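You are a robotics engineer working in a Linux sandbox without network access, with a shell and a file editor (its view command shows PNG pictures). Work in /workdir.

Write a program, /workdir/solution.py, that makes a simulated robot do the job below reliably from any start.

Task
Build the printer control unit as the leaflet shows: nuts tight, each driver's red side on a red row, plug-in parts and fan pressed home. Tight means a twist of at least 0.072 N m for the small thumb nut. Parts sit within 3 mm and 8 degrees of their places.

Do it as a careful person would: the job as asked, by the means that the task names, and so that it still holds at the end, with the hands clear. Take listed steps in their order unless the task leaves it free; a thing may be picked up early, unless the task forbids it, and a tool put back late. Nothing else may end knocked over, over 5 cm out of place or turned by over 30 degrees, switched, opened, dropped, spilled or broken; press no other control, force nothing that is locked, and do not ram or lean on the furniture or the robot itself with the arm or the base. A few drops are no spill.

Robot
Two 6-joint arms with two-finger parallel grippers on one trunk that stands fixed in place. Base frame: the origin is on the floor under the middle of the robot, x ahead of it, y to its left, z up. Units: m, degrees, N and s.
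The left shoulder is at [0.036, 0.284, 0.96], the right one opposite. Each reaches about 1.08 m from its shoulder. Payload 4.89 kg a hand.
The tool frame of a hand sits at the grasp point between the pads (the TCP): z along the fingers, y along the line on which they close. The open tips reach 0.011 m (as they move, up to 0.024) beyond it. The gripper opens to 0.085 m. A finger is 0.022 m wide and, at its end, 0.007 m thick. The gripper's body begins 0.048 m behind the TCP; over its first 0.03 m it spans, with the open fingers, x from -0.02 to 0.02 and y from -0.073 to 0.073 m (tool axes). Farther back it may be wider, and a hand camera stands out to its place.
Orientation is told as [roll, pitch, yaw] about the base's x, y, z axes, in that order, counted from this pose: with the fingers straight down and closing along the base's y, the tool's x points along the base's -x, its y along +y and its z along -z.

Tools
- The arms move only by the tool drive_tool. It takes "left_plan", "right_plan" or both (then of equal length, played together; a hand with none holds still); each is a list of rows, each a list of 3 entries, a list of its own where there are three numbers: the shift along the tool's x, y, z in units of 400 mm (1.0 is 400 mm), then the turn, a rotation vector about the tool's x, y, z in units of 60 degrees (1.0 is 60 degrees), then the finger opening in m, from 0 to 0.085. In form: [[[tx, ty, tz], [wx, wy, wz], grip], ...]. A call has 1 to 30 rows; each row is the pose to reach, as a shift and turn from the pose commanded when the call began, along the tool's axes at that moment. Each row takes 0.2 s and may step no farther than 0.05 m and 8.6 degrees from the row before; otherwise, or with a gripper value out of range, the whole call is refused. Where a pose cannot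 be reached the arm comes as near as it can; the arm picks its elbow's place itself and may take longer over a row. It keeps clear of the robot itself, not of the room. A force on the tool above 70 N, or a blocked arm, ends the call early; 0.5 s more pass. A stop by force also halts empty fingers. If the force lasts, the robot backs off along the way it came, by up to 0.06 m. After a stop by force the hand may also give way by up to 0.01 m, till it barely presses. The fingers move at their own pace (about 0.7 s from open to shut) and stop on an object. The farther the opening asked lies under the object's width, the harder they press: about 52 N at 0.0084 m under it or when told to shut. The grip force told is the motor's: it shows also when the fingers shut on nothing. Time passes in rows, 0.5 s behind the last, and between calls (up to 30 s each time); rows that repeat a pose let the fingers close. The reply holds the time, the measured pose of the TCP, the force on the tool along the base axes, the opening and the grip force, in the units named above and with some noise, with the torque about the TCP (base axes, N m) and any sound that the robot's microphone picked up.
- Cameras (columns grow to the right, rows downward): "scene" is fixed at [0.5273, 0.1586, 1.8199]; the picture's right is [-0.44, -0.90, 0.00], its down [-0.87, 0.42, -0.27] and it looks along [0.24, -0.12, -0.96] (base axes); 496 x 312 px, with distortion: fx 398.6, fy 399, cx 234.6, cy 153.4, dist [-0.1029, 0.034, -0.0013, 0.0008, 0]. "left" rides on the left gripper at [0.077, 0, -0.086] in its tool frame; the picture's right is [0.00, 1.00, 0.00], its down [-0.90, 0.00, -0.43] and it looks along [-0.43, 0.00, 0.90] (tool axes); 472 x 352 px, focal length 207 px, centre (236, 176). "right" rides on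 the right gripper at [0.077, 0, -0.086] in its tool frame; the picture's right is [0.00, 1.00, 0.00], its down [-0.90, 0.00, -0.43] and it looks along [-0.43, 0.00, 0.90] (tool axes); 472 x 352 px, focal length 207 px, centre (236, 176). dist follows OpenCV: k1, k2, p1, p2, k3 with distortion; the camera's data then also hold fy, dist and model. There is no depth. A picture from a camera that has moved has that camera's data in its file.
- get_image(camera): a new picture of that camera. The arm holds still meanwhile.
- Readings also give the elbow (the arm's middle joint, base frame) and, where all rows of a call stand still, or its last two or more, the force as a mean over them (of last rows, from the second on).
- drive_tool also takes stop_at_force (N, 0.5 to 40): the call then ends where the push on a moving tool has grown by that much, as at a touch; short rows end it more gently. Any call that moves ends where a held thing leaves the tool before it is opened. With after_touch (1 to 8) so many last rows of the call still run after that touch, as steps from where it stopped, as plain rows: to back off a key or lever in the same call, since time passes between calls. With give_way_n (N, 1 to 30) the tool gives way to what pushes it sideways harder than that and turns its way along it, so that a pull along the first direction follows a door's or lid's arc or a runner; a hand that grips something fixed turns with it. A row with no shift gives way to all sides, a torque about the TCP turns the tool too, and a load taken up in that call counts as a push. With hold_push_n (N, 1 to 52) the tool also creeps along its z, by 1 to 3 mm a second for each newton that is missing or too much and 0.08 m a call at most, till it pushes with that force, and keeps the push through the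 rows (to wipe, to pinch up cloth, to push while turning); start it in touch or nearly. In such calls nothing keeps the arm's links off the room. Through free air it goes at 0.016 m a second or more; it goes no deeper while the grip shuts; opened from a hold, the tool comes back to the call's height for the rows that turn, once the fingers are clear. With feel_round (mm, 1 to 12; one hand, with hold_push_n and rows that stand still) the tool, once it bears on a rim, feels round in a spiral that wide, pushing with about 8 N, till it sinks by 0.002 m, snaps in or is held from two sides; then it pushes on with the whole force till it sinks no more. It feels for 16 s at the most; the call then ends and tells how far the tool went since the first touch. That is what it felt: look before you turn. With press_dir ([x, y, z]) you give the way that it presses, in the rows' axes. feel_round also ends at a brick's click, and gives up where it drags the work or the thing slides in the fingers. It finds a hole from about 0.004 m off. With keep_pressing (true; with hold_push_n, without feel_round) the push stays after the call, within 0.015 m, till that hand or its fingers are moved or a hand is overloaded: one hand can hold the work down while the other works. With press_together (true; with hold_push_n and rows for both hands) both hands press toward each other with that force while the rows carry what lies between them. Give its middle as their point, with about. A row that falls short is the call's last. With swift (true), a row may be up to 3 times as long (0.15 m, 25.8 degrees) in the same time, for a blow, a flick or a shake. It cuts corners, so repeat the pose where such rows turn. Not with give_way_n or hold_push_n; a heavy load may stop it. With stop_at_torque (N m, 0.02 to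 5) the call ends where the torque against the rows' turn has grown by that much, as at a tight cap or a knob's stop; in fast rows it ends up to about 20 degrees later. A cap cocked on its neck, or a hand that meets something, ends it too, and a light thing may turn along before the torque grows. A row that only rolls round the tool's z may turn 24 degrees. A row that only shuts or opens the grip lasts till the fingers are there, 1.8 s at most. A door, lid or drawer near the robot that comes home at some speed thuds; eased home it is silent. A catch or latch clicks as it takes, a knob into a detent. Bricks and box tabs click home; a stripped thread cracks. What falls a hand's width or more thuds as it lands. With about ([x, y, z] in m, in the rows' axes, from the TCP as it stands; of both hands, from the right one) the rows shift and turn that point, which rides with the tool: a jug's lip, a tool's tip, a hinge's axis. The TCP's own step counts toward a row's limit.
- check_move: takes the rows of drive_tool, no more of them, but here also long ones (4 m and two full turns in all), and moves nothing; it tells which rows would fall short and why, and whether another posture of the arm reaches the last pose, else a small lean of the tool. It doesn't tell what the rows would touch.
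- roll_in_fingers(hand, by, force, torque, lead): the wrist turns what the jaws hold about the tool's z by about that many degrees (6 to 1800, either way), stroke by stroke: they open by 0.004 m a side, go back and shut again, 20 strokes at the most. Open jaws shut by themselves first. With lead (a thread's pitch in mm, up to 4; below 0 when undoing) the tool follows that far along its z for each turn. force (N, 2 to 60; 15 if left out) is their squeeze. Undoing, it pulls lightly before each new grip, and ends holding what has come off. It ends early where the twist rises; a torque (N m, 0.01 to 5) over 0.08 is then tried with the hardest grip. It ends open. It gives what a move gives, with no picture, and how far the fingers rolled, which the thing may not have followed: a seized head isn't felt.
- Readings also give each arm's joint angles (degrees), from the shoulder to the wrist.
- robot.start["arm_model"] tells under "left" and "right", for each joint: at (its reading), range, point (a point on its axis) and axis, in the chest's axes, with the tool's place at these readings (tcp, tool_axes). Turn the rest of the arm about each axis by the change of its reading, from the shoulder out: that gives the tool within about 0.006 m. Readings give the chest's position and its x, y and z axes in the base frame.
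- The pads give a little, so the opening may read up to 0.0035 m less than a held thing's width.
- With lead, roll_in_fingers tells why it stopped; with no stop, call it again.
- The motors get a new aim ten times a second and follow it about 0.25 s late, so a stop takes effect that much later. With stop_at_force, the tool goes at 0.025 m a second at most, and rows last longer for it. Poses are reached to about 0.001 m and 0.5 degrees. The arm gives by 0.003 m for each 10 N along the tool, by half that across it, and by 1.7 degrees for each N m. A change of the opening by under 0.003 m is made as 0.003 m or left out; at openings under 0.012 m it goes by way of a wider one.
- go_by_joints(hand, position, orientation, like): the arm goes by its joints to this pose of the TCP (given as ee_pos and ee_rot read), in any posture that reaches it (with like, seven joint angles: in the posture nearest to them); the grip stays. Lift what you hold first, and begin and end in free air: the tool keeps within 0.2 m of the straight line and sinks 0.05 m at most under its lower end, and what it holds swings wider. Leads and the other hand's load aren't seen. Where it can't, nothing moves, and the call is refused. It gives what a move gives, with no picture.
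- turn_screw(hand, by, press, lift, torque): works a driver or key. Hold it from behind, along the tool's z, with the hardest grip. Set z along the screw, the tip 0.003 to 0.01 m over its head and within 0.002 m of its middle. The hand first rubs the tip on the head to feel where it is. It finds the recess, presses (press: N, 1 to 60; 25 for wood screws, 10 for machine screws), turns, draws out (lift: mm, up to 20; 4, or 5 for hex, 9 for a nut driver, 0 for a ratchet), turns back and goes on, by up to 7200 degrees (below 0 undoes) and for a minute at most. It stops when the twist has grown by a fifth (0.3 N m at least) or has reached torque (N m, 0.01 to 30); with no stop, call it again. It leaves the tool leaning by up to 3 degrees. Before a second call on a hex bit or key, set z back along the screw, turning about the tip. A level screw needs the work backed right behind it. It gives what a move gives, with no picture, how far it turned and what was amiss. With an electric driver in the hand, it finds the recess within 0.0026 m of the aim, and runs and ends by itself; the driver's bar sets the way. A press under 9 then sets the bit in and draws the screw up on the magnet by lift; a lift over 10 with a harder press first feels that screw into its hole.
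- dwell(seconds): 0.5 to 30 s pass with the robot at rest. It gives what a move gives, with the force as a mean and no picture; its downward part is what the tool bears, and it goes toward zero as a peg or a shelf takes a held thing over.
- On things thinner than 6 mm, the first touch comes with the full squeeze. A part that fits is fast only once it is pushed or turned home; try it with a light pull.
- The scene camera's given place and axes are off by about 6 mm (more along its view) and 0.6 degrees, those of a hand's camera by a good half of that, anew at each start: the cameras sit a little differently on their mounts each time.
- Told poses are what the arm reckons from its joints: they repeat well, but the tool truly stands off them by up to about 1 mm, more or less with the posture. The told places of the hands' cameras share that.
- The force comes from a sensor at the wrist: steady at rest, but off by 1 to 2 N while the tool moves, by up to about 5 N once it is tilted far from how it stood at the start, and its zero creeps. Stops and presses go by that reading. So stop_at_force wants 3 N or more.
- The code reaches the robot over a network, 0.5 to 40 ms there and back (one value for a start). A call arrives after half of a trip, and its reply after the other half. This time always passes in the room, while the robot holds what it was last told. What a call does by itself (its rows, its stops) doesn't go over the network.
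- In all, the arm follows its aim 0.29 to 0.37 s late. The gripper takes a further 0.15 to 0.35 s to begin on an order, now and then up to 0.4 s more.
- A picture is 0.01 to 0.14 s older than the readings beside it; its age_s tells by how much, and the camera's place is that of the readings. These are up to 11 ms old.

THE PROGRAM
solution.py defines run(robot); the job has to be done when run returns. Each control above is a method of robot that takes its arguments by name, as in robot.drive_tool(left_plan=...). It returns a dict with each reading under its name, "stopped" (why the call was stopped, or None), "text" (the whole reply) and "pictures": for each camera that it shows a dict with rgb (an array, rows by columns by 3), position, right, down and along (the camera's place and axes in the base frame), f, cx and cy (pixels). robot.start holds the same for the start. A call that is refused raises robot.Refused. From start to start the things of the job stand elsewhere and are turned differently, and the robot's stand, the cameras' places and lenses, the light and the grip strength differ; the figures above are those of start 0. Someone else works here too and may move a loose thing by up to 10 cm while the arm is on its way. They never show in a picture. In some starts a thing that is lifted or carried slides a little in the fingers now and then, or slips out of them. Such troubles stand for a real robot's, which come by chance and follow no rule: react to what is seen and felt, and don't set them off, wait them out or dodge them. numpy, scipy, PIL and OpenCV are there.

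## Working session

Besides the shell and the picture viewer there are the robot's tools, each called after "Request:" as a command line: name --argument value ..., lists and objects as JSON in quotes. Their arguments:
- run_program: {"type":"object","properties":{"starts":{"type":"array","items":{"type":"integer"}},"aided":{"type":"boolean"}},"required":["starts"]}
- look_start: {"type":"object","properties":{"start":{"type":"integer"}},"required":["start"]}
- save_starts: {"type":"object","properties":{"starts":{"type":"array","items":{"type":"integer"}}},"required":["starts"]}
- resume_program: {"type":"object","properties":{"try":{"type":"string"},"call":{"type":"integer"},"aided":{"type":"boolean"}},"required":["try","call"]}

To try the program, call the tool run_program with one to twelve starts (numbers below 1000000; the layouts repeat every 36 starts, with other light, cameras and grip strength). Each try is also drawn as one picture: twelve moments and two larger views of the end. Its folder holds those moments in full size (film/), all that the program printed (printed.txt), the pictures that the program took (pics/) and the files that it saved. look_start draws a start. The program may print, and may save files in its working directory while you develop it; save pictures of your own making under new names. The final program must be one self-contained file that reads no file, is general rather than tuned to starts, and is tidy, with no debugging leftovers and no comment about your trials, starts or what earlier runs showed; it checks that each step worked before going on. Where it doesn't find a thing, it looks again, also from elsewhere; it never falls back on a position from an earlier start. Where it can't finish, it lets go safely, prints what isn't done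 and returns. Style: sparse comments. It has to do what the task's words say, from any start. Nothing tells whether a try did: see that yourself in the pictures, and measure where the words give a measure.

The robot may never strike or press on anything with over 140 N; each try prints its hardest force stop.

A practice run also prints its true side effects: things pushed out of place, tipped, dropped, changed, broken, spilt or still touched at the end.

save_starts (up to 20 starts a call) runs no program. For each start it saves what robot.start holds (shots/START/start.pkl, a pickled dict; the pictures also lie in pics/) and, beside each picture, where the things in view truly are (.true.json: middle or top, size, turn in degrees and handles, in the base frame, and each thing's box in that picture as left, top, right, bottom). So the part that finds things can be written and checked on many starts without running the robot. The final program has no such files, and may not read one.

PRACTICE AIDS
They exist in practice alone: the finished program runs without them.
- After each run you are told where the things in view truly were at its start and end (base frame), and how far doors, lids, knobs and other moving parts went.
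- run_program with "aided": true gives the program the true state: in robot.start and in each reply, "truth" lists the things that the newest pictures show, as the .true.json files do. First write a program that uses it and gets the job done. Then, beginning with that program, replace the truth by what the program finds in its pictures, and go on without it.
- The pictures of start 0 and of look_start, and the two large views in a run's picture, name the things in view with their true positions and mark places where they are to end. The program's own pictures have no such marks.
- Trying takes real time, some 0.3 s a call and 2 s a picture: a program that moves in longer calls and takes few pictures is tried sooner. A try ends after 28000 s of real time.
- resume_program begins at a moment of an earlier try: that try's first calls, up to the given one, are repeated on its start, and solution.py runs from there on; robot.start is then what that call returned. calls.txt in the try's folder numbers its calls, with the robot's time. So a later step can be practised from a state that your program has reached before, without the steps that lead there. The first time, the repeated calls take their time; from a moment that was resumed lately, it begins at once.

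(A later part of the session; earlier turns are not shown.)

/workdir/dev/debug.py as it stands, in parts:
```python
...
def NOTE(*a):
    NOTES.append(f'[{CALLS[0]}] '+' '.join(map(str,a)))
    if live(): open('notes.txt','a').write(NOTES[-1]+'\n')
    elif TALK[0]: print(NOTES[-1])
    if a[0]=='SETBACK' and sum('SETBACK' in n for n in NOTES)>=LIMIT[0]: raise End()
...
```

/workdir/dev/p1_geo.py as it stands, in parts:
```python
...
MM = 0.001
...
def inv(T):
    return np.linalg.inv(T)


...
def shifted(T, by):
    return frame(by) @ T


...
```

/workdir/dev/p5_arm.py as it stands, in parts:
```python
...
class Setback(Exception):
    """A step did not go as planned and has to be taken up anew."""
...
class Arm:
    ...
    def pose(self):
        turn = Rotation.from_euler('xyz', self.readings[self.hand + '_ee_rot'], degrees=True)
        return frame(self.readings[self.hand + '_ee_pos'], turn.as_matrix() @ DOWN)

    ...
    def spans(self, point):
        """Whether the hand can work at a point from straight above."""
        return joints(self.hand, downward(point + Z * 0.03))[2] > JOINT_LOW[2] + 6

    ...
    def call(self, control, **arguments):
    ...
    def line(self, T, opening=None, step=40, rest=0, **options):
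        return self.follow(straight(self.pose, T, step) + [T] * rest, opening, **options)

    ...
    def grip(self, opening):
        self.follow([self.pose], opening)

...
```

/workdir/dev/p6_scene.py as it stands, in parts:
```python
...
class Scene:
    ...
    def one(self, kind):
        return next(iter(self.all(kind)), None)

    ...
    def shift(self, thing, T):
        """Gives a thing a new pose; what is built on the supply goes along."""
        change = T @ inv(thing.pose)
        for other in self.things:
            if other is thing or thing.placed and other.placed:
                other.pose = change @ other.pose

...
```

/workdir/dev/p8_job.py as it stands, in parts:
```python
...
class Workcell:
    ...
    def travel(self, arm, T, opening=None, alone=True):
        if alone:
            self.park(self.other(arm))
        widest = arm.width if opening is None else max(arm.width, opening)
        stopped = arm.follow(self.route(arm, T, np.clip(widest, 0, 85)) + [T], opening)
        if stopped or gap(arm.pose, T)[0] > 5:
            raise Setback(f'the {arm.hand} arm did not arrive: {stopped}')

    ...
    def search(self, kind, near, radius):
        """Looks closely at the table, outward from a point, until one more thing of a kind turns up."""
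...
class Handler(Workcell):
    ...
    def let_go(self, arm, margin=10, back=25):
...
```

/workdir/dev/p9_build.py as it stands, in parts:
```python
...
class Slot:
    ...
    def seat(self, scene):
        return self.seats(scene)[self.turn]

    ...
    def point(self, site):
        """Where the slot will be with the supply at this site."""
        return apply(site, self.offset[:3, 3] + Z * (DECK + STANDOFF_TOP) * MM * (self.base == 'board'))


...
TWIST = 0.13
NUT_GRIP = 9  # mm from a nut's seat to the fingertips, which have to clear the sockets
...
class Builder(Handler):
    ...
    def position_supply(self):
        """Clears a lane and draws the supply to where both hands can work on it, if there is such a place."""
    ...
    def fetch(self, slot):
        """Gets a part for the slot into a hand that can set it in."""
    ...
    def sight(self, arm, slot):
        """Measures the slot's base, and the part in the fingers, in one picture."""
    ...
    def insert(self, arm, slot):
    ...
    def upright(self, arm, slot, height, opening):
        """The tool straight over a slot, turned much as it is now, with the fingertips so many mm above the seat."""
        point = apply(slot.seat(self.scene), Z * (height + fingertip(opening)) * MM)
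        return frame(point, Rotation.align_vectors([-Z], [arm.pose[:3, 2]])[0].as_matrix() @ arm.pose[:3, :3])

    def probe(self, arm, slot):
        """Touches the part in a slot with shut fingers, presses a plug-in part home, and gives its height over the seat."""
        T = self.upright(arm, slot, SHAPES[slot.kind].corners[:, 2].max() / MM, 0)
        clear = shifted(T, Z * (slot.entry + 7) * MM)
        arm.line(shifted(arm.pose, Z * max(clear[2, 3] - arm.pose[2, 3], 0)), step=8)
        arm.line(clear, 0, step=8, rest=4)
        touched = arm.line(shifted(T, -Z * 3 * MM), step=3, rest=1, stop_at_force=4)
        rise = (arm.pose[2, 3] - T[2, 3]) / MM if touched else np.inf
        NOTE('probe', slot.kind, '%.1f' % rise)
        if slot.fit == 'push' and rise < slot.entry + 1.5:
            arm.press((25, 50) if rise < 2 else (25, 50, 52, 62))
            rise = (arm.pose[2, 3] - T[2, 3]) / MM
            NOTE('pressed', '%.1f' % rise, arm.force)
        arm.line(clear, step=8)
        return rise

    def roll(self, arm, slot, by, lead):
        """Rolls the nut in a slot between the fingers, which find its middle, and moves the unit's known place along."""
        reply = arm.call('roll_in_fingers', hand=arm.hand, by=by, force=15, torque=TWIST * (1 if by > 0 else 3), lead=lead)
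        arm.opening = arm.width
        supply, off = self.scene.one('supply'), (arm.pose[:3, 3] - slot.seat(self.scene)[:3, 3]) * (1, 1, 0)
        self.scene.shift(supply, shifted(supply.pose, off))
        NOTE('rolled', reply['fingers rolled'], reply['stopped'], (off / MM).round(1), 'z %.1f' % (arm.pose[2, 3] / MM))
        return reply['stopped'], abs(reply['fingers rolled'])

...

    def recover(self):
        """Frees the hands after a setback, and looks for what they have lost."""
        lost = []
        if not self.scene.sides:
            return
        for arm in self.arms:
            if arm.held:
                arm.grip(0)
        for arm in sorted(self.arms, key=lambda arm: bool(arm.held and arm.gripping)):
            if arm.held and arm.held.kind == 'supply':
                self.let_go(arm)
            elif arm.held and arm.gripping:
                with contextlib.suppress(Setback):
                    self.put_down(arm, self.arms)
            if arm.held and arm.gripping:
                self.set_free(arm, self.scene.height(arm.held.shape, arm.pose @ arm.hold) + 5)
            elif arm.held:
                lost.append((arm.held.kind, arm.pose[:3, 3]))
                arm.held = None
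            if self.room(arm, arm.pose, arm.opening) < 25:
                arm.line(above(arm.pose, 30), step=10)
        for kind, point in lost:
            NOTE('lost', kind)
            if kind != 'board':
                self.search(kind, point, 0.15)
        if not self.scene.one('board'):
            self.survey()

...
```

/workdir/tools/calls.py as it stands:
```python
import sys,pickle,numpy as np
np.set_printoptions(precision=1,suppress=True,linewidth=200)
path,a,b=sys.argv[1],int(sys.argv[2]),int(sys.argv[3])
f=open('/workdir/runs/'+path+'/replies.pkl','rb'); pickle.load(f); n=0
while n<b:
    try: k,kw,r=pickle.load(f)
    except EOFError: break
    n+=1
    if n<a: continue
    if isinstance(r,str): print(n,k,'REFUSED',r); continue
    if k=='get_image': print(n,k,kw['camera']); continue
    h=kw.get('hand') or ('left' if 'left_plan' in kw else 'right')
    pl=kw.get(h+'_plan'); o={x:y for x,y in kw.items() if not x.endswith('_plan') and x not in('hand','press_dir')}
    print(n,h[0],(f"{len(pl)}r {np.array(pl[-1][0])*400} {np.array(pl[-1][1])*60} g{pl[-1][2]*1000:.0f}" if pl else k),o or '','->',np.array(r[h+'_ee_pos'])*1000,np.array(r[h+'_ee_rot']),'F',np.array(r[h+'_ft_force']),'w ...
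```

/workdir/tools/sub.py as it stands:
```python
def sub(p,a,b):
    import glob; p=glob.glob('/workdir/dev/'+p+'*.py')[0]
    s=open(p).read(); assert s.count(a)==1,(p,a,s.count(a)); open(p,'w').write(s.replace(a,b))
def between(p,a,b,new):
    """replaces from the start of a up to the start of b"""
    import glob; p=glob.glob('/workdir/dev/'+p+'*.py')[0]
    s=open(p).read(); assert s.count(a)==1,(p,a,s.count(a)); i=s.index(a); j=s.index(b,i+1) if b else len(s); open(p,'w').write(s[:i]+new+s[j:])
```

```bash
cd /workdir; for s in 37 48 54; do echo == $s; grep -E "SETBACK|rocked|lifted|draw out|held fast|FLIP|QUARTER|lost|passed its limit" runs/026_start$s/notes.txt | cut -c1-170; done; echo == 43; grep -n "=== slot 6" runs/026_start43/notes.txt | head -1; awk '/=== slot 6/{f=1} f' runs/026_start43/notes.txt | cut -c1-170 | head -60
```

```text
== 37
[459] draw out red fuse True [-2.8404 -0.5882  1.2274] [-30.  -0.  -0.] [ 0.5878  0.     -0.809 ]
[467] draw out red fuse True [-2.3404 -0.1508  1.8359] [-30.  -0.  -0.] [ 0.5878  0.     -0.809 ]
[542] SETBACK blue fuse Setback('the fingers did not get hold of it') take 
== 48
[337] SETBACK driver Setback('the other hand did not get hold of it') hand_over 
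[365] SETBACK driver Setback('the other hand did not get hold of it') hand_over 
[390] SETBACK driver Setback('the other hand did not get hold of it') hand_over 
[463] SETBACK driver Setback('the right arm did not arrive: stopped in row 14 (right hand): the held thing left the tool; the commanded pose is now the measured one') tra
[464] lost driver
[534]    | drive_tool stopped in row 2 (right hand): the force on the tool passed its limit at 70 N (the readings are from after the stop) 
[535] SETBACK driver Setback('it slipped from the fingers') check_grip 
[537] lost driver
[603] SETBACK driver Setback('it is not home') fill 
[695] draw out blue fuse True [-0.3681  0.1737  0.4258] [ -0. -55.  -0.] [ 0.2008  0.0538 -0.9781]
[707] SETBACK blue fuse Setback('the fingers did not get hold of it') take 
[716] SETBACK blue fuse Setback('the fingers did not get hold of it') take 
== 54
[260] SETBACK driver Setback('it has slid too far into the fingers to be passed on') hand_over 
[318] SETBACK driver Setback('it has slid too far into the fingers to be passed on') hand_over 
[473] rocked 5 [ 2.6  0.7 -7.8] [-6.3  2.6 29.7] 19.2
[476] rocked 7 [ 4.6  1.3 -2.3] [-4.1  3.1 28.6] 19.2
[479] rocked 8 [7.1 1.9 0.8] [-4.1  2.7 28.4] 19.2
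[482] rocked 9 [7.2 0.7 1.4] [-4.6  3.4 29. ] 19.2
[485] rocked 9 [8.8 1.5 0.5] [-4.1  3.  28.8] 19.2
[488] rocked 10 [ 8.8  1.7 -2.4] [-4.8  3.  28.8] 19.2
[491] rocked 10 [6.7 2.7 1.2] [-4.2  3.1 28.3] 19.2
[496] lifted False [ 1.09  1.19 -0.7 ] [ 0.   0.6 -1.2] 19.2
[498] SETBACK red fuse Setback('the right arm did not arrive: stopped in row 15 (right hand): the held thing left the tool; the commanded pose is now the measured one') t
[499] lost red fuse
[510] SETBACK red fuse Setback('the fingers did not get hold of it') take 
[545] SETBACK red fuse Setback('it could not be made out well enough') pick 
[555] SETBACK red fuse Setback('the fingers did not get hold of it') take 
[565] SETBACK red fuse Setback('the fingers did not get hold of it') take 
[606] rocked 5 [  8.7   3.  -11.6] [-5.3  2.  30.2] 5.6
[609] rocked 7 [ 0.5  1.4 -0.4] [ 2.4  4.4 30.6] 5.6
[614] lifted False [1.05 1.16 0.11] [0.6 0.5 0.3] 5.6
[650] draw out blue fuse True [-0.5552  0.4301  0.8187] [-30.  -0.  -0.] [ 0.4067  0.     -0.9135]
== 43
73:[160] === slot 6 nut
[160] === slot 6 nut
[165] descent nut set lowest False touched False early -0.0 [-0.2  0.   0.3]
[166] grip width 15.9 of 15.6
[169] ('locate', 'supply', 0.7804638238409233, 151.88710038989743, (0.6603445005098628, 0.43529397269500214))
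[169] hold nut 34 q 0.48 0.48 6 moved [0.2  0.01 0.16] [-0.  0.  0.] w 15.7
[171] ('locate', 'supply', 0.7956700613640544, 156.78190296749924, (0.2505492650623946, 0.06485423855299086))
[171] hold nut 35 q 0.51 0.51 6 moved [-0.25  0.07 -0.03] [-0.  0.  0.] w 15.7
[172] touch nut 0.0 rise 2.9 [0.  0.2]
[175]    caught [-2.7  3.8  2.7] 0.6
[178] rolled 360.0 None [-1.2  0.1  0. ] z 812.7
[180] rolled 1050.0 None [-0.2  0.4  0. ] z 811.1
[182]    | roll_in_fingers the twist at the wrist rose to the torque asked for 
[182] rolled 754.0 the twist at the wrist rose to the torque asked for [-0.3 -0.4  0. ] z 812.6
[185] probe nut -0.7
[189]    | roll_in_fingers the grip shut on nothing 
[189] rolled 1.0 the grip shut on nothing [0.1 0.6 0. ] z 814.4
[192] probe nut inf
[196]    | roll_in_fingers the jaws are shut, and hold nothing 
[196] rolled 0.0 the jaws are shut, and hold nothing [ 0.4 -0.3  0. ] z 816.3
[199] probe nut -0.6
[203]    | roll_in_fingers the twist at the wrist rose to the torque asked for 
[203] rolled 1.0 the twist at the wrist rose to the torque asked for [0.3 0.9 0. ] z 811.8
[206] probe nut -0.7
[210]    | roll_in_fingers the grip shut on nothing 
[210] rolled 1.0 the grip shut on nothing [-0.9 -0.5  0. ] z 814.8
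[213] probe nut -0.9
[217]    | roll_in_fingers the twist at the wrist rose to the torque asked for 
[217] rolled 1.0 the twist at the wrist rose to the torque asked for [0.4 0.3 0. ] z 811.9
[220] probe nut -0.7
[224] rolled -880.0 None [-0.8 -0.1  0. ] z 813.1
[226] SETBACK nut Setback('it is not home') fill 
[228]    | drive_tool stopped in row 4 (right hand): the held thing left the tool 
[229] lost nut
[235] === slot 6 nut
[246] descent nut move lowest True touched True early 0.6 [0.6 0.3 1. ]
[248] grip width 16.5 of 15.5
[249] lifted stopped in row 3 (left hand): the force on the tool changed by as much as was asked; the commanded pose now lies on the row's line, as far along as the tool 
[252] SETBACK nut Setback('it is stuck') lift 
[253] === slot 6 nut
[262] descent nut move lowest True touched True early -2.2 [0.9 0.2 0.1]
[264] grip width 15.7 of 15.5
[265] lifted stopped in row 2 (left hand): the force on the tool changed by as much as was asked; the commanded pose now lies on the row's line, as far along as the tool 
[268] SETBACK nut Setback('it is stuck') lift 
[269] === slot 6 nut
[277] descent nut move lowest True touched True early 1.6 [1.  0.2 0. ]
[279] grip width 0.0 of 15.5
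[281] SETBACK nut Setback('the fingers did not get hold of it') take 
[282] === slot 6 nut
[292] descent nut move lowest True touched False early -2.9 [1.4 0.9 0.2]
[293] grip width 17.7 of 15.5
[294] lifted stopped in row 3 (left hand): the force on the tool changed by as much as was asked; the commanded pose now lies on the row's line, as far along as the tool 
[297] SETBACK nut Setback('it is stuck') lift 
[325] === slot 6 nut
[330] descent nut set lowest False touched False early 0.1 [-1.  -0.1  0.7]
[331] grip width 15.7 of 15.6
[335] ('locate', 'supply', 0.7770731805578107, 152.32309966402303, (0.361507301252914, 0.0688045252700945))
[335] hold nut 61 q 0.47 0.47 6 moved [ 0.46 -0.03  0.12] [ 0.  0. -0.] w 15.7
[337] ('locate', 'supply', 0.7892262830688547, 154.4422959040978, (0.46576141891448325, 0.07215677685846379))
[337] hold nut 62 q 0.42 0.42 6 moved [-0.12 -0.02  0.02] [-0.  0. -0.] w 15.7
[339] ('locate', 'supply', 0.7909445988835564, 154.64302302162923, (0.06350199278918273, 0.05137580946550582))
```

```bash
cd /workdir && python3 tools/calls.py 026_start43 176 229 | cut -c1-210; grep -h -A12 "=== slot 5" runs/026_start43/notes.txt | tail -1 >/dev/null; for s in 37 48 54 43; do echo == $s; grep -E "rolled|probe nut" runs/026_start$s/notes.txt | sed -e 's/the twist at the wrist rose to the torque asked for/TWIST/' | cut -d' ' -f2- | tr '\n' ';' | cut -c1-1100; echo; done
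```

```text
176 r 1r [-0.  0.  0.] [-0. -0.  0.] g22  -> [733.3  89.9 812.6] [ 0.3 -0.2 35.5] F [-0.1 -0.3 -0.9] w21.2 t 498.8  
177 r 1r [ 0. -0.  0.] [-0. -0.  0.] g22  -> [733.3  89.9 812.6] [ 0.3 -0.2 35.5] F [-0.1  0.1 -1. ] w21.2 t 499.6  
178 r roll_in_fingers {'by': 360, 'force': 15, 'torque': 0.13, 'lead': 0.7} -> [731.8  90.2 812.7] [ 0.7  0.  35.4] F [-0.7 -0.1 -0.6] w24.1 t 528.3  
179 r 2r [-0.1 -0.1  0.2] [0.7 0.  0. ] g25 {'stop_at_force': 6} -> [731.9  90.3 811.7] [ 0.2 -0.1 35.4] F [-0.7 -0.6 -1.5] w24.1 t 529.3  
180 r roll_in_fingers {'by': 1050, 'force': 15, 'torque': 0.13, 'lead': 0.05} -> [731.6  90.6 811.1] [   0.6    0.  -115.1] F [-0.6  0.2 -0.1] w23.2 t 594.4  
181 r 2r [ 0.   0.1 -1.4] [0.6 0.  0. ] g25 {'stop_at_force': 6} -> [731.5  90.6 812.3] [   0.     0.2 -115.1] F [-0.8 -0.2 -0.6] w23.2 t 595.4  
182 r roll_in_fingers {'by': 1050, 'force': 15, 'torque': 0.13, 'lead': 0.05} -> [731.3  90.2 812.6] [ 1.6 -0.1 22. ] F [-0.7  0.4 -0.5] w24.1 t 667.3 the twist at the wrist ro 
183 r 2r [ -0.    0.4 -15.1] [ 0. -0.  0.] g24  -> [731.6  90.4 827.2] [ 1.6 -0.1 22. ] F [-0.9  0.6 -0.1] w24.1 t 668.3  
184 r 5r [ 0.3 -0.1 -0.6] [1.6 0.1 0. ] g0  -> [731.1  90.3 828.1] [-0.2 -0.1 22. ] F [-0.7 -0.3 -0.6] w0.0 t 669.9  
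185 r 7r [-0.2 -0.1 15.8] [-0.2  0.1 -0. ] g0 {'stop_at_force': 4} -> [731.3  90.6 814.6] [ 0.3  0.1 22. ] F [-1.1 -0.5  0.4] w0.0 t 671.9 stopped in row 7 (right h 
186 r 2r [  0.1  -0.3 -13.2] [ 0.3 -0.1 -0. ] g0  -> [731.3  90.4 827.3] [-0.2 -0.1 22. ] F [-0.8  0.4 -0.4] w0.0 t 672.9  
187 r 4r [-0.  -0.2  1.8] [-0.2  0.1  0. ] g25  -> [731.1  90.3 825.6] [-0.2 -0.1 22. ] F [-0.8  0.  -0.4] w24.9 t 674.3  
188 r 5r [-0.2 -0.1 13.7] [-0.2  0.1  0. ] g25 {'stop_at_force': 6} -> [731.9  90.2 812.3] [ 0.3  0.1 22. ] F [-1.2 -0.5 -0.5] w24.9 t 676.0  
189 r roll_in_fingers {'by': 1050, 'force': 15, 'torque': 0.13, 'lead': 0.05} -> [731.4  90.8 814.4] [ 0.3  0.  22.1] F [-1.   0.2  0.4] w0.0 t 691.6 the grip shut on nothing 
190 r 2r [  0.    0.1 -13.4] [ 0.  0. -0.] g0  -> [731.3  90.5 827.5] [ 0.3  0.  22.1] F [-1.2  0.2 -0.1] w0.0 t 692.6  
191 r 5r [-0.3  0.2 -0.3] [ 0.3 -0.  -0. ] g0  -> [731.3  90.5 827.8] [ 0.3  0.  22.1] F [-1.2  0.2 -0.2] w0.0 t 694.2  
192 r 7r [-0.3  0.1 15.5] [ 0.3 -0.  -0. ] g0 {'stop_at_force': 4} -> [732.1  91.  814.5] [-0.1 -0.2 22.1] F [-1.1 -0.5  3.2] w0.0 t 696.2  
193 r 2r [  0.6   0.  -13.3] [-0.1  0.2 -0. ] g0  -> [731.3  91.7 825.8] [-0.3  0.3 22.1] F [-0.2 -0.2 -0.2] w0.0 t 697.3  
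194 r 4r [ 0.1 -0.9  0.3] [-0.3 -0.3  0. ] g25  -> [731.3  90.1 825.8] [ 0.4  0.  22.1] F [-0.5 -0.3 -0.6] w24.9 t 698.7  
195 r 4r [-0.5  0.5  9.3] [ 0.4 -0.   0. ] g25 {'stop_at_force': 6} -> [731.8  90.5 816.3] [-0.1 -0.2 22.1] F [-0.6  0.1  0.4] w24.9 t 700.1  
196 r roll_in_fingers {'by': 1050, 'force': 15, 'torque': 0.13, 'lead': 0.05} -> [731.8  90.5 816.3] [-0.1 -0.2 22.1] F [-0.7 -0.1  0.4] w0.0 t 702.8 the jaws are shut, and ho 
197 r 2r [ -0.   -0.  -11.5] [-0. -0. -0.] g0  -> [731.9  90.4 827.7] [-0.1 -0.2 22.1] F [-0.9  0.4 -0.7] w0.0 t 703.9  
198 r 5r [-0.   0.1 -0.1] [-0.1  0.2 -0. ] g0  -> [731.8  91.1 827.8] [-0.3  0.3 22.1] F [-1.2  0.5 -0.9] w0.0 t 705.5  
199 r 7r [ 0.1 -0.5 15.5] [-0.3 -0.3  0. ] g0 {'stop_at_force': 4} -> [732.   90.6 814.7] [-0.1 -0.2 22.1] F [-1.1 -0.5  1.5] w0.0 t 707.5 stopped in row 7 (right h 
200 r 2r [  0.1  -0.1 -13.1] [-0.1  0.2 -0. ] g0  -> [731.7  90.3 827.2] [-0.1 -0.2 22.1] F [-1.6  0.3 -0.6] w0.0 t 708.5  
201 r 4r [-0.3  0.1  1.7] [-0.1  0.2 -0. ] g25  -> [732.1  90.5 825.7] [ 0.1  0.3 22.1] F [-0.6  0.2  0. ] w24.9 t 709.9  
202 r 5r [ 0.1  0.1 13.7] [ 0.1 -0.3 -0. ] g25 {'stop_at_force': 6} -> [731.9  90.3 812.2] [-0.2 -0.3 22.1] F [-1.1  0.6  0.1] w24.9 t 711.5  
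203 r roll_in_fingers {'by': 1050, 'force': 15, 'torque': 0.13, 'lead': 0.05} -> [732.1  91.4 811.8] [ 0.  -0.3 19. ] F [-1.2  0.2  0.3] w23.2 t 729.9 the twist at the wrist ro 
204 r 2r [ -0.1   0.  -16. ] [-0. -0.  0.] g23  -> [732.2  91.4 827.6] [ 0.  -0.3 19. ] F [-0.7 -0.3 -0.6] w23.2 t 730.9  
205 r 5r [-0.   0.  -0.2] [-0.   0.3 -0. ] g0  -> [732.1  91.4 827.7] [ 0.  -0.3 19. ] F [-0.4 -0.2 -0.8] w0.0 t 732.6  
206 r 7r [-0.  -0.  15.4] [-0.   0.3 -0. ] g0 {'stop_at_force': 4} -> [732.2  91.3 814.6] [-0.2  0.2 19. ] F [-1.2 -0.3  0.2] w0.0 t 734.6 stopped in row 7 (right h 
207 r 2r [  0.    0.1 -13.2] [-0.2 -0.2  0. ] g0  -> [732.3  91.4 827.5] [-0.2  0.2 19. ] F [-0.6 -0.2 -0.3] w0.0 t 735.6  
208 r 4r [0.1 0.  2. ] [-0.2 -0.2 -0. ] g25  -> [732.1  91.1 825.6] [ 0.  -0.3 19. ] F [-0.6  0.1  0.5] w24.9 t 737.0  
209 r 5r [-0.1  0.3 13.7] [-0.   0.3 -0. ] g25 {'stop_at_force': 6} -> [731.7  92.  812.3] [ 0.2  0.4 19. ] F [-1.  -0.4 -0.1] w24.9 t 738.6  
210 r roll_in_fingers {'by': 1050, 'force': 15, 'torque': 0.13, 'lead': 0.05} -> [731.2  90.9 814.8] [ 0.8 -0.1 18.8] F [-0.5  0.2 -0.3] w0.0 t 754.5 the grip shut on nothing 
211 r 2r [ -0.    0.2 -13. ] [0. 0. 0.] g0  -> [731.1  91.  827.7] [ 0.7 -0.1 18.8] F [-0.2 -0.3 -0.9] w0.0 t 755.6  
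212 r 5r [-0.2 -0.2 -0.1] [ 0.7  0.1 -0. ] g0  -> [731.1  91.2 827.7] [ 0.1  0.1 18.8] F [-0.5  0.1 -1. ] w0.0 t 757.2  
213 r 7r [-0.1 -0.4 15.4] [ 0.1 -0.1 -0. ] g0 {'stop_at_force': 4} -> [731.9  90.7 814.4] [ 0.1  0.1 18.8] F [-0.7  0.4  0.6] w0.0 t 759.2 stopped in row 7 (right h 
214 r 2r [  0.5   0.4 -13.4] [ 0.1 -0.1 -0. ] g0  -> [731.8  90.6 828. ] [ 0.1  0.1 18.8] F [-0.8  0.2 -0.9] w0.0 t 760.2  
215 r 4r [0.3 0.4 2.5] [ 0.1 -0.1  0. ] g25  -> [730.8  91.3 824.9] [ 0.1  0.1 18.8] F [-0.4 -0.2 -1.1] w24.9 t 761.6  
216 r 5r [-0.4 -0.6 13.2] [ 0.1 -0.1  0. ] g25 {'stop_at_force': 6} -> [731.5  91.3 812.5] [-0.4 -0.1 18.8] F [-0.3 -0.7 -0.2] w24.9 t 763.3  
217 r roll_in_fingers {'by': 1050, 'force': 15, 'torque': 0.13, 'lead': 0.05} -> [731.6  91.2 811.9] [-0.1 -0.2 18. ] F [-0.4 -0.6 -0.7] w23.2 t 781.3 the twist at the wrist ro 
218 r 2r [ -0.1  -0.  -15.9] [ 0. -0. -0.] g23  -> [731.3  91.1 827.4] [-0.1 -0.1 18. ] F [-0.1  0.1 -0.5] w23.2 t 782.3  
219 r 5r [-0.4 -0.  -0.4] [-0.1  0.1  0. ] g0  -> [731.3  91.1 827.4] [-0.1 -0.1 18. ] F [-0.3  0.4 -0.7] w0.0 t 783.9  
220 r 7r [-0.4  0.  15.1] [-0.1  0.1  0. ] g0 {'stop_at_force': 4} -> [732.1  91.7 814.6] [-0.1 -0.1 18. ] F [-0.4 -0.1  0.6] w0.0 t 786.0 stopped in row 7 (right h 
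221 r 2r [  0.5  -0.4 -13.2] [-0.1  0.1  0. ] g0  -> [731.4  91.2 827.2] [-0.1 -0.1 18. ] F [-1.   0.9 -0.1] w0.0 t 787.0  
222 r 4r [-0.3 -0.1  1.7] [-0.1  0.1 -0. ] g25  -> [731.4  91.2 826.5] [-0.1 -0.1 18. ] F [-0.3  0.2 -0.2] w24.9 t 788.4  
223 r 5r [-0.3 -0.1 14.6] [-0.1  0.1 -0. ] g25 {'stop_at_force': 6} -> [732.4  91.4 811.2] [ 0.3  0.1 18. ] F [-0.6  0.1 -0.4] w24.9 t 790.0  
224 r roll_in_fingers {'by': -1800, 'force': 15, 'torque': 0.39, 'lead': -0.7} -> [730.8  91.1 813.1] [  0.4  -0.4 177.8] F [-0.5 -0.1 -0.5] w24.4 t 855.9  
225 r 1r [ 0. -0.  0.] [0. 0. 0.] g0  -> [730.8  91.1 813.1] [  0.4  -0.4 177.8] F [-0.9 -0.4 -0.5] w15.7 t 857.3  
226 r 6r [ -0.1   0.1 -15. ] [0. 0. 0.] g0 {'stop_at_force': 6} -> [730.7  91.2 813.1] [  0.4  -0.4 177.8] F [-1.6 -0.7  0. ] w15.7 t 858.4 stopped in row 3 (right h 
227 r 1r [0. 0. 0.] [0. 0. 0.] g0  -> [730.7  91.2 813.1] [  0.4  -0.4 177.8] F [-1.3 -0.2  0. ] w15.7 t 859.3  
228 r 11r [87.5 -3.3 39.3] [0.4 0.6 0. ] g0  -> [752.4  91.1 823.3] [  0.4  -0.3 177.8] F [-0.9 -0.9 -1. ] w0.0 t 860.5 stopped in row 4 (right h 
229 r 4r [ -0.  -0. -30.] [ 0.  0. -0.] g0  -> [753.   91.4 853.9] [  0.3  -0.1 177.8] F [-0.6  0.4 -0.7] w0.0 t 861.9  
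== 37
rolled 360.0 None [-0.1  0.2  0. ] z 814.3;rolled 1050.0 None [-0.2 -0.3  0. ] z 812.0;rolled 752.0 TWIST [0.1 0.8 0. ] z 812.6;probe nut 0.0;rolled 0.0 TWIST [ 0.7 -0.3  0. ] z 813.6;rolled 360.0 None [-0.3  0.4  0. ] z 813.6;rolled 1040.0 None [-0.6  0.6  0. ] z 812.2;rolled 767.0 the grip shut on nothing [0.7 0.9 0. ] z 815.9;probe nut -0.2;rolled 0.0 TWIST [ 0.2 -0.1  0. ] z 813.3;probe nut -0.4;rolled 0.0 TWIST [-0.1  0.2  0. ] z 813.5;rolled 360.0 None [-1.1  0.4  0. ] z 814.5;rolled 1050.0 None [ 0.2 -0.   0. ] z 812.0;rolled 752.0 TWIST [-0.4 -0.5  0. ] z 812.4;probe nut -0.5;rolled 0.0 TWIST [ 0.1 -0.   0. ] z 812.8;rolled 360.0 None [-0.1  0.3  0. ] z 813.7;rolled 1040.0 None [-0.8  0.2  0. ] z 810.6;rolled 767.0 TWIST [ 0.  -0.1  0. ] z 811.8;probe nut -0.3;rolled 0.0 TWIST [-0.3  0.3  0. ] z 812.3;

== 48
rolled 360.0 None [-0.7  0.1  0. ] z 813.6;rolled 1050.0 None [-0.1  0.   0. ] z 811.2;rolled 741.0 TWIST [-0.2  0.3  0. ] z 812.5;probe nut -0.3;rolled 0.0 TWIST [ 0.2 -0.4  0. ] z 813.1;rolled 360.0 None [-0.4 -0.   0. ] z 813.0;rolled 1050.0 None [-0.   0.3  0. ] z 811.6;rolled 741.0 TWIST [-0.2  0.1  0. ] z 812.7;probe nut -0.6;rolled 0.0 TWIST [0.2 0.1 0. ] z 812.8;rolled 360.0 None [-1.   0.4  0. ] z 812.6;rolled 1050.0 None [-0.2  0.3  0. ] z 811.5;rolled 741.0 TWIST [-0.4 -0.5  0. ] z 811.5;probe nut 0.0;rolled 0.0 TWIST [-0.6  0.2  0. ] z 812.5;rolled 360.0 None [-0.8 -0.8  0. ] z 813.6;rolled 1050.0 None [-0.6  0.3  0. ] z 810.6;rolled 741.0 TWIST [-0.1  0.7  0. ] z 811.4;probe nut 0.1;rolled 0.0 TWIST [ 0.6 -0.2  0. ] z 813.0;

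== 54
rolled 360.0 None [-0.3 -0.1  0. ] z 813.8;rolled 1050.0 None [ 0.  -0.1  0. ] z 812.2;rolled 753.0 TWIST [-0.4  0.6  0. ] z 811.6;probe nut -0.2;rolled 0.0 TWIST [ 0.1 -0.4  0. ] z 813.4;rolled 360.0 None [0.6 0.5 0. ] z 813.1;rolled 1050.0 None [-0.6 -0.6  0. ] z 812.4;rolled 753.0 TWIST [-0.2  0.2  0. ] z 813.2;probe nut -0.4;rolled 1.0 TWIST [0.6 0.3 0. ] z 812.7;rolled 360.0 None [-1.   0.2  0. ] z 813.0;rolled 1050.0 None [-0.6 -0.5  0. ] z 812.9;rolled 743.0 TWIST [-0.1  0.3  0. ] z 812.7;probe nut -0.4;rolled 1.0 TWIST [0.2 0.3 0. ] z 813.4;rolled 360.0 None [-0.3 -0.   0. ] z 813.5;rolled 1050.0 None [0.5 0.5 0. ] z 812.4;rolled 743.0 TWIST [-0.8 -0.4  0. ] z 812.0;probe nut -0.2;rolled 1.0 TWIST [ 0.8 -0.3  0. ] z 813.2;

== 43
rolled 360.0 None [-0.7 -0.3  0. ] z 811.7;rolled 1050.0 None [-0.5 -0.4  0. ] z 811.3;rolled 676.0 the grip shut on nothing [0.  0.4 0. ] z 815.3;probe nut -0.5;rolled 61.0 TWIST [-0.2  0.6  0. ] z 811.3;probe nut -0.6;rolled 0.0 TWIST [ 0.1 -0.1  0. ] z 812.2;rolled 360.0 None [-1.2  0.1  0. ] z 812.7;rolled 1050.0 None [-0.2  0.4  0. ] z 811.1;rolled 754.0 TWIST [-0.3 -0.4  0. ] z 812.6;probe nut -0.7;rolled 1.0 the grip shut on nothing [0.1 0.6 0. ] z 814.4;probe nut inf;rolled 0.0 the jaws are shut, and hold nothing [ 0.4 -0.3  0. ] z 816.3;probe nut -0.6;rolled 1.0 TWIST [0.3 0.9 0. ] z 811.8;probe nut -0.7;rolled 1.0 the grip shut on nothing [-0.9 -0.5  0. ] z 814.8;probe nut -0.9;rolled 1.0 TWIST [0.4 0.3 0. ] z 811.9;probe nut -0.7;rolled -880.0 None [-0.8 -0.1  0. ] z 813.1;
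```

```bash
cd /workdir && grep -E "=== slot [5-8] |rolled|probe nut" runs/022_start4/notes.txt | cut -c1-150; grep -n "def tighten" -A16 runs/022_start4/solution.py | grep -n upright; awk '/=== slot 6/{c++} c>=6' runs/026_start43/notes.txt | cut -c1-150 | head -30
```

```text
[176] === slot 5 nut
[194] rolled 360.0 None [-0.1  0.1  0. ]
[196] rolled 1050.0 None [-0.6  0.   0. ]
[198] rolled 752.0 the twist at the wrist rose to the torque asked for [0.2 0.3 0. ]
[201] probe nut -0.1
[202] === slot 6 nut
[220] rolled 360.0 None [ 0.1 -0.2  0. ]
[222] rolled 1050.0 None [-0.4 -0.4  0. ]
[224] rolled 767.0 the twist at the wrist rose to the torque asked for [-0.   0.5  0. ]
[227] probe nut -0.3
[228] === slot 7 nut
[247] rolled 360.0 None [-0.9 -0.1  0. ]
[249] rolled 1050.0 None [ 0.6 -0.3  0. ]
[251] rolled 550.0 the force on the tool passed its limit at 81 N (the readings are from after the stop); the commanded pose is now the measured one [
[254] probe nut -0.3
[255] === slot 8 nut
[273] rolled 360.0 None [0.2 0.3 0. ]
[275] rolled 1050.0 None [-0.9  0.1  0. ]
[277] rolled 751.0 the twist at the wrist rose to the torque asked for [ 0.3 -0.3  0. ]
[280] probe nut -0.7
8:2164-                arm.line(self.upright(arm, slot, 20, 16), 25, step=8, rest=3)
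9:2165-            arm.line(self.upright(arm, slot, 8.5, 16), 25, step=4, rest=1, stop_at_force=6)
14:2170-            arm.held, arm.hold, arm.span = slot.thing, inv(self.upright(arm, slot, 5, 16)) @ slot.seat(self.scene), 15.6
[325] === slot 6 nut
[330] descent nut set lowest False touched False early 0.1 [-1.  -0.1  0.7]
[331] grip width 15.7 of 15.6
[335] ('locate', 'supply', 0.7770731805578107, 152.32309966402303, (0.361507301252914, 0.0688045252700945))
[335] hold nut 61 q 0.47 0.47 6 moved [ 0.46 -0.03  0.12] [ 0.  0. -0.] w 15.7
[337] ('locate', 'supply', 0.7892262830688547, 154.4422959040978, (0.46576141891448325, 0.07215677685846379))
[337] hold nut 62 q 0.42 0.42 6 moved [-0.12 -0.02  0.02] [-0.  0. -0.] w 15.7
[339] ('locate', 'supply', 0.7909445988835564, 154.64302302162923, (0.06350199278918273, 0.05137580946550582))
[339] hold nut 63 q 0.44 0.44 6 moved [-0.1  -0.02  0.09] [ 0.  0. -0.] w 15.7
[341] ('locate', 'supply', 0.7968226328585861, 156.0481578264777, (0.07750239247029192, 0.042015162903372046))
[341] hold nut 64 q 0.45 0.45 6 moved [-0.12 -0.01  0.09] [-0.  0.  0.] w 15.7
[343] ('locate', 'supply', 0.7891968115443595, 154.79534421374996, (0.03438026610741224, 0.04834281329765355))
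[343] hold nut 65 q 0.45 0.45 6 moved [-0.43 -0.03 -0.02] [-0.  0. -0.] w 15.7
[345] ('locate', 'supply', 0.7936185786466151, 154.87567666953413, (0.12861519677957792, 0.04492471461533302))
[345] hold nut 66 q 0.47 0.47 6 moved [-0.98 -0.02 -0.41] [0. 0. 0.] w 15.7
[345] SETBACK nut Setback('it does not keep still in the fingers') aim 
[351] === slot 6 nut
[356] descent nut set lowest False touched False early -0.0 [-0.9 -0.2 -0.5]
[357] grip width 15.7 of 15.6
[360] ('locate', 'supply', 0.7797260695182953, 152.0690693057054, (0.20757412537350542, 0.035768608671669345))
[360] hold nut 68 q 0.39 0.39 6 moved [-0.22 -0.01 -0.03] [ 0.  0. -0.] w 15.7
[362] ('locate', 'supply', 0.8016941931576406, 156.90242675885924, (0.23716582512358028, 0.03615894082152163))
[362] hold nut 69 q 0.5 0.5 6 moved [-0.13 -0.02  0.  ] [-0.  0. -0.] w 15.7
[364] ('locate', 'supply', 0.7997613509101787, 155.99844308472834, (0.11378125600560095, 0.05352149555890773))
[364] hold nut 70 q 0.45 0.45 6 moved [-0.06 -0.01  0.05] [-0.  0. -0.] w 15.7
[366] ('locate', 'supply', 0.8041116453976809, 157.14561738526396, (0.05641930802675031, 0.029982321543810978))
[366] hold nut 71 q 0.47 0.47 6 moved [-0.05 -0.02  0.02] [-0.  0.  0.] w 15.7
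[368] ('locate', 'supply', 0.8161468842510018, 160.26599308574694, (0.08203168347462887, 0.03301599447663538))
[368] hold nut 72 q 0.47 0.47 6 moved [-1.26 -0.03 -0.54] [ 0. -0.  0.] w 15.7
[370] ('locate', 'supply', 0.7966769675515386, 157.6083043778503, (0.15413376546569227, 0.03517093927646948))
```

```bash
cd /workdir && python3 - <<'E'
exec(open('tools/sub.py').read())
between('p9','    def roll(self, arm, slot, by, lead):','    def recover(self):','''    def roll(self, arm, slot, by, lead, height=None):
        """Rolls the nut in a slot between the fingers, and gives why they stopped early.

        The fingers find the nut's middle, so the unit's known place is moved along with them.
        """
        if height:
            arm.line(self.upright(arm, slot, height, 16), 24, step=4, rest=1, stop_at_force=6)
        reply = arm.call('roll_in_fingers', hand=arm.hand, by=by, force=15, torque=TWIST * (1 if by > 0 else 3), lead=lead)
        arm.opening = arm.width
        supply, off = self.scene.one('supply'), (arm.pose[:3, 3] - slot.seat(self.scene)[:3, 3]) * (1, 1, 0)
        self.scene.shift(supply, shifted(supply.pose, off))
        NOTE('rolled', reply['fingers rolled'], reply['stopped'], (off / MM).round(1), 'z %.1f' % (arm.pose[2, 3] / MM))
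        return reply['stopped']

    def tighten(self, arm, slot):
        """Turns a nut until it won't turn, and gives its height over the seat then; infinite if it is not there.

        It is run down with the fingertips above the sockets; only the last, short twist takes a deep grip.
        """
        self.roll(arm, slot, 360, 0.7)
        rise = 0
        for count in range(9):
            if self.roll(arm, slot, 1050, 0.05, NUT_GRIP + np.clip(rise, -1, 2)) or count % 4 == 3:
                rise = self.probe(arm, slot)
                if np.isinf(rise):
                    return rise
                arm.line(self.upright(arm, slot, 22 + rise, 16), 24, step=8, rest=3)
                if 'twist' in str(self.roll(arm, slot, 90, 0.7, 5.5 + rise)):
                    return rise
        return slot.entry

    def unscrew(self, arm, slot):
        """Takes a nut that has not come down off its stud again."""
        for _ in range(4):
            self.roll(arm, slot, -900, -0.7)
            arm.grip(0)
            if not arm.line(shifted(arm.pose, Z * 15 * MM), step=3, stop_at_force=6):
                arm.held, arm.hold, arm.span = slot.thing, inv(self.upright(arm, slot, 5.5, 16)) @ slot.seat(self.scene), 15.6
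                return
            arm.grip(24)
        raise Setback('a nut binds on its stud')

    def fill(self, slot):
        """Gets a part into a slot and home, or goes on with the one that is there."""
        scene = self.scene
        if slot.thing:
            self.travel(slot.arm, self.upright(slot.arm, slot, slot.thing.shape.corners[:, 2].max() / MM + 15, 0), 25)
            self.sight(slot.arm, slot)
            if slot.fit == 'screw':
                slot.arm.line(self.upright(slot.arm, slot, NUT_GRIP, 16), step=4, rest=1, stop_at_force=6)
        else:
            if not any(arm.spans(slot.point(scene.one('supply').pose)) for arm in self.arms):
                self.position_supply()
            slot.arm = self.fetch(slot)
            slot.snaps = slot.arm.snaps
            self.insert(slot.arm, slot)
            slot.thing = self.let_go(slot.arm, 6, 0 if slot.fit == 'screw' else 12)
            slot.thing.pose, slot.thing.placed = slot.seat(scene), True
        arm, thing = slot.arm, slot.thing
        rise = 0 if slot.fit == 'loose' else (self.tighten if slot.fit == 'screw' else self.probe)(arm, slot)
        slot.done = rise < (1.8 if slot.fit == 'screw' else 2.5 if arm.snaps > slot.snaps else 1)
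        if slot.done:
            return
        if slot.fit == 'screw' and np.isfinite(rise):
            self.unscrew(arm, slot)
        slot.thing, thing.placed = None, False
        if arm.held or np.isinf(rise):
            scene.things.remove(thing)
        else:
            thing.pose = shifted(thing.pose, Z * rise * MM)
        if np.isinf(rise):
            self.search(slot.kind, thing.centre, 0.1)
        raise Setback('it is not home')

''')
sub('p9',"""        touched = arm.line(shifted(T, -Z * 3 * MM), step=3, rest=1, stop_at_force=4)
        rise = (arm.pose[2, 3] - T[2, 3]) / MM if touched else np.inf
""","""        touched = arm.line(shifted(T, -Z * 6 * MM), step=3, rest=1, stop_at_force=4)
        rise = (arm.pose[2, 3] - T[2, 3]) / MM if touched and arm.pose[2, 3] > T[2, 3] - 3 * MM else np.inf
""")
E
sed -n '/^\[31[0-9]\]/,/^\[41[0-9]\]/p' runs/026_start48/notes.txt | grep -v "'locate" | cut -c1-200 | head -40; echo ...;  sed -n '/^\[45[0-9]\]/,/^\[62[0-9]\]/p' runs/026_start48/notes.txt | grep -v "'locate" | cut -c1-170 | head -70
```

```text
[313] probe driver -0.3
[314]    press 25 [-6.3 -4.1 24.2] 0 827.7
[315]    press 50 [-9.6 -4.7 48.9] 0 827.5
[317] pressed -0.4 [-0.1 -0.6  2.5]
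[318] == checkpoint 9 call 318 t 1250.9
[318] === slot 10 driver
[324] descent driver pass lowest True touched True early -1.1 [ 0.   0.2 -0.1]
[326] grip width 20.4 of 20.5
[329] hold driver 50 q 0.19 0.59 46 moved [-4.91 -0.03 -3.52] [-0.   1.8  0.1] w 20.4
[333] taker q 0.53 support 48 [0.4 2.7 0.1] [-0.4  0.  -0.1] short 0.0
[335]    | drive_tool stopped in row 1 (right hand): the held thing left the tool 
[335] handover touched False [0.  0.1 0.2] width 0.0 of 9.4 [-1.5  0.6 -0.3] [-0.2 -1.1 -0.9]
[337] SETBACK driver Setback('the other hand did not get hold of it') hand_over 
[346] === slot 10 driver
[351] descent driver pass lowest True touched True early -1.1 [-0.1  0.2  0.2]
[353] grip width 20.4 of 20.5
[356] hold driver 53 q 0.17 0.56 46 moved [-0.97 -0.05 -4.51] [ -0.1 -12.    0.1] w 20.4
[360] taker q 0.10 support 8 [0.2 0.7 0.1] [-0.  0. -0.] short 2.1
[363] handover touched True [-0.7 -0.1 -2.5] width 0.0 of 9.4 [-1.1  1.3 -0.7] [ 0.1 -2.2  0.1]
[365] SETBACK driver Setback('the other hand did not get hold of it') hand_over 
[374] === slot 10 driver
[379] descent driver pass lowest True touched False early -1.2 [-0.7 -0.2  2.6]
[380] grip width 20.4 of 20.5
[383] hold driver 56 q 0.18 0.49 45 moved [-0.69 -0.1  -4.08] [ -0.2 -10.3   0.2] w 20.4
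[387] taker q 0.07 support 6 [-0.6  0.2 -0.3] [-0.  -0.1  0. ] short 2.8
[388] handover touched True [ 0.9 -0.2 -3.2] width 22.0 of 9.4 [-1.3 -0.5 -0.7] [-0.2 -0.8 -0.3]
[390] SETBACK driver Setback('the other hand did not get hold of it') hand_over 
[399] === slot 10 driver
[404] descent driver pass lowest False touched False early 0.0 [ 0.3  0.4 -0.7]
[405] grip width 20.4 of 20.5
[408] hold driver 59 q 0.22 0.22 6 moved [-0.02  0.01 -0.04] [-0.  -0.1 -0. ] w 20.4
[412] taker q 0.85 support 66 [-0.1 -1.3  0.1] [-0.4 -0.   0.1] short 0.0
...
[453] hold driver 64 q 0.43 0.43 6 moved [0.26 0.05 0.06] [ 0.  -0.1 -0.1] w 20.4
[457] taker q 0.83 support 62 [ 0.4 -0.7  0.4] [-0.4 -0.   0.3] short 0.0
[459] handover touched False [ 0.5  0.2 -0.4] width 9.2 of 9.4 [-1.3 -0.1  0.3] [-0.5 -1.  -1.3]
[463]    | drive_tool stopped in row 14 (right hand): the held thing left the tool 
[463] SETBACK driver Setback('the right arm did not arrive: stopped in row 14 (right hand): the held thing left the tool; the commanded pose is now the measured one') tra
[464] lost driver
[467] === slot 11 driver
[472] descent driver pass lowest True touched True early -0.8 [-0.2  0.   0.2]
[474] grip width 15.2 of 15.2
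[477] hold driver 68 q 0.25 0.25 6 moved [ 0.06 -0.04  0.06] [ 0.  -0.7  0. ] w 15.2
[480] taker q 0.79 support 66 [ 0.1 -0.   0.1] [ 0.3  0.1 -0.2] short 0.0
[482] handover touched False [ 0.2  0.4 -0.7] width 9.2 of 9.4 [-1.1 -0.3  0.5] [-0.3 -0.6 -1.3]
[487] hold driver 70 q 0.49 0.49 6 moved [0.29 0.02 0.24] [-0.  -0.2  0. ] w 9.2
[489] hold driver 71 q 0.45 0.45 6 moved [-0.06  0.    0.12] [ 0.  -0.2 -0. ] w 9.2
[493] touch driver -2.2 rise 6.7 [ 0.8 -0.3]
[496] touch driver 0.0 rise 4.8 [-0.4 -0.1]
[497]    | drive_tool  ['heard: snap']
[497]    press 25 [-2.5 -3.1 21. ] 1 821.7
[498]   pushed: rise -0.4 [ 1.7 -0.8  4.7]
[503] probe driver 0.3
[504]    press 25 [-7.2 -3.8 24.9] 0 827.8
[505]    press 50 [-10.1  -4.1  49.1] 0 827.6
[507] pressed 0.1 [0.  0.3 0.3]
[508] == checkpoint 11 call 508 t 1642.6
[508] === slot 12 driver
[514] descent driver pass lowest False touched False early -0.1 [-0.3  0.2  0.3]
[515] grip width 20.4 of 20.5
[519] hold driver 73 q 0.16 0.56 42 moved [-4.61 -0.03 -3.86] [-0.1 -1.4  0.1] w 20.4
[523] taker q 0.58 support 49 [1.3 2.7 0.7] [-0.1  0.1 -0.1] short 0.0
[525] handover touched False [ 0.8 -0.2 -0.2] width 9.2 of 9.4 [-0.9  1.6  1.4] [-0.2 -1.5 -0.9]
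[531] hold driver 75 q 0.39 0.39 6 moved [2.25 0.01 0.57] [-0.   0.6  0. ] w 9.2
[533] hold driver 76 q 0.53 0.53 6 moved [ 0.06 -0.07  0.07] [ 0.1 -0.1 -0.1] w 9.2
[534]    | drive_tool stopped in row 2 (right hand): the force on the tool passed its limit at 70 N (the readings are from after the stop) 
[535] SETBACK driver Setback('it slipped from the fingers') check_grip 
[537] lost driver
[543] === slot 12 driver
[548] descent driver set lowest False touched False early -0.6 [ 0.1 -0.3  0.3]
[549] grip width 9.2 of 9.4
[552] hold driver 81 q 0.22 0.22 6 moved [-0.34 -0.   -0.13] [ 0. -0. -0.] w 9.2
[554] hold driver 82 q 0.28 0.28 6 moved [-1.39 -0.   -0.36] [ 0.  -0.3 -0. ] w 9.2
[556] touch driver -2.2 rise 9.8 [ 0.2 -0.3]
[561] touch driver 0.0 rise 2.6 [0.2 0.3]
[562]    press 25 [-8.4 -4.  25.4] 0 825.3
[563]    press 50 [-13.4  -4.4  49.2] 0 822.3
[564]    press 52 [-7.7 -3.4 50.8] 0 822.0
[566]   pushed: rise -0.2 [-1.1 -0.3  0.8]
[569]    caught [-2.9  2.6 -0.6] 3.4
[572] hold driver 83 q 0.17 0.17 37 moved [ 0.29 -0.    0.08] [ 0.   0.1 -0. ] w 9.2
[574] hold driver 84 q 0.27 0.27 6 moved [-0.02  0.02 -0.04] [-0.  0.  0.] w 9.2
[576] hold driver 85 q 0.23 0.23 6 moved [ 0.07  0.01 -0.01] [-0.   0.1  0. ] w 9.2
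[580] touch driver -2.2 rise 6.7 [ 0.1 -0.5]
[583] touch driver 0.0 rise 1.8 [-0.7  0. ]
[584]    press 25 [-7.7 -3.3 25.2] 0 822.9
[585]    press 50 [-12.2  -4.4  49.1] 0 822.6
[586]    press 52 [-10.5  -2.2  52. ] 0 822.3
[588]   pushed: rise 1.5 [-3.4 -1.3  1.9]
[591]    caught [-2.9  3.  -1. ] 2.3
[596] probe driver 5.3
[597]    press 25 [-6.2 -3.6 25.7] 0 833.0
[598]    press 50 [-11.   -4.2  50.6] 0 832.9
[599]    press 52 [-4.7 -1.5 51.4] 0 832.9
[600]    press 62 [-4.6 -1.6 58.1] 0 832.8
[602] pressed 5.3 [-0.5 -0.5  2.3]
[603] SETBACK driver Setback('it is not home') fill 
[604] === slot 12 driver
[615] descent driver set lowest False touched False early -0.1 [-1.2 -0.7  0.3]
[616] grip width 9.2 of 9.4
[619] hold driver 89 q 0.45 0.45 6 moved [-0.03 -0.01 -0.02] [ 0. -0. -0.] w 9.2
```

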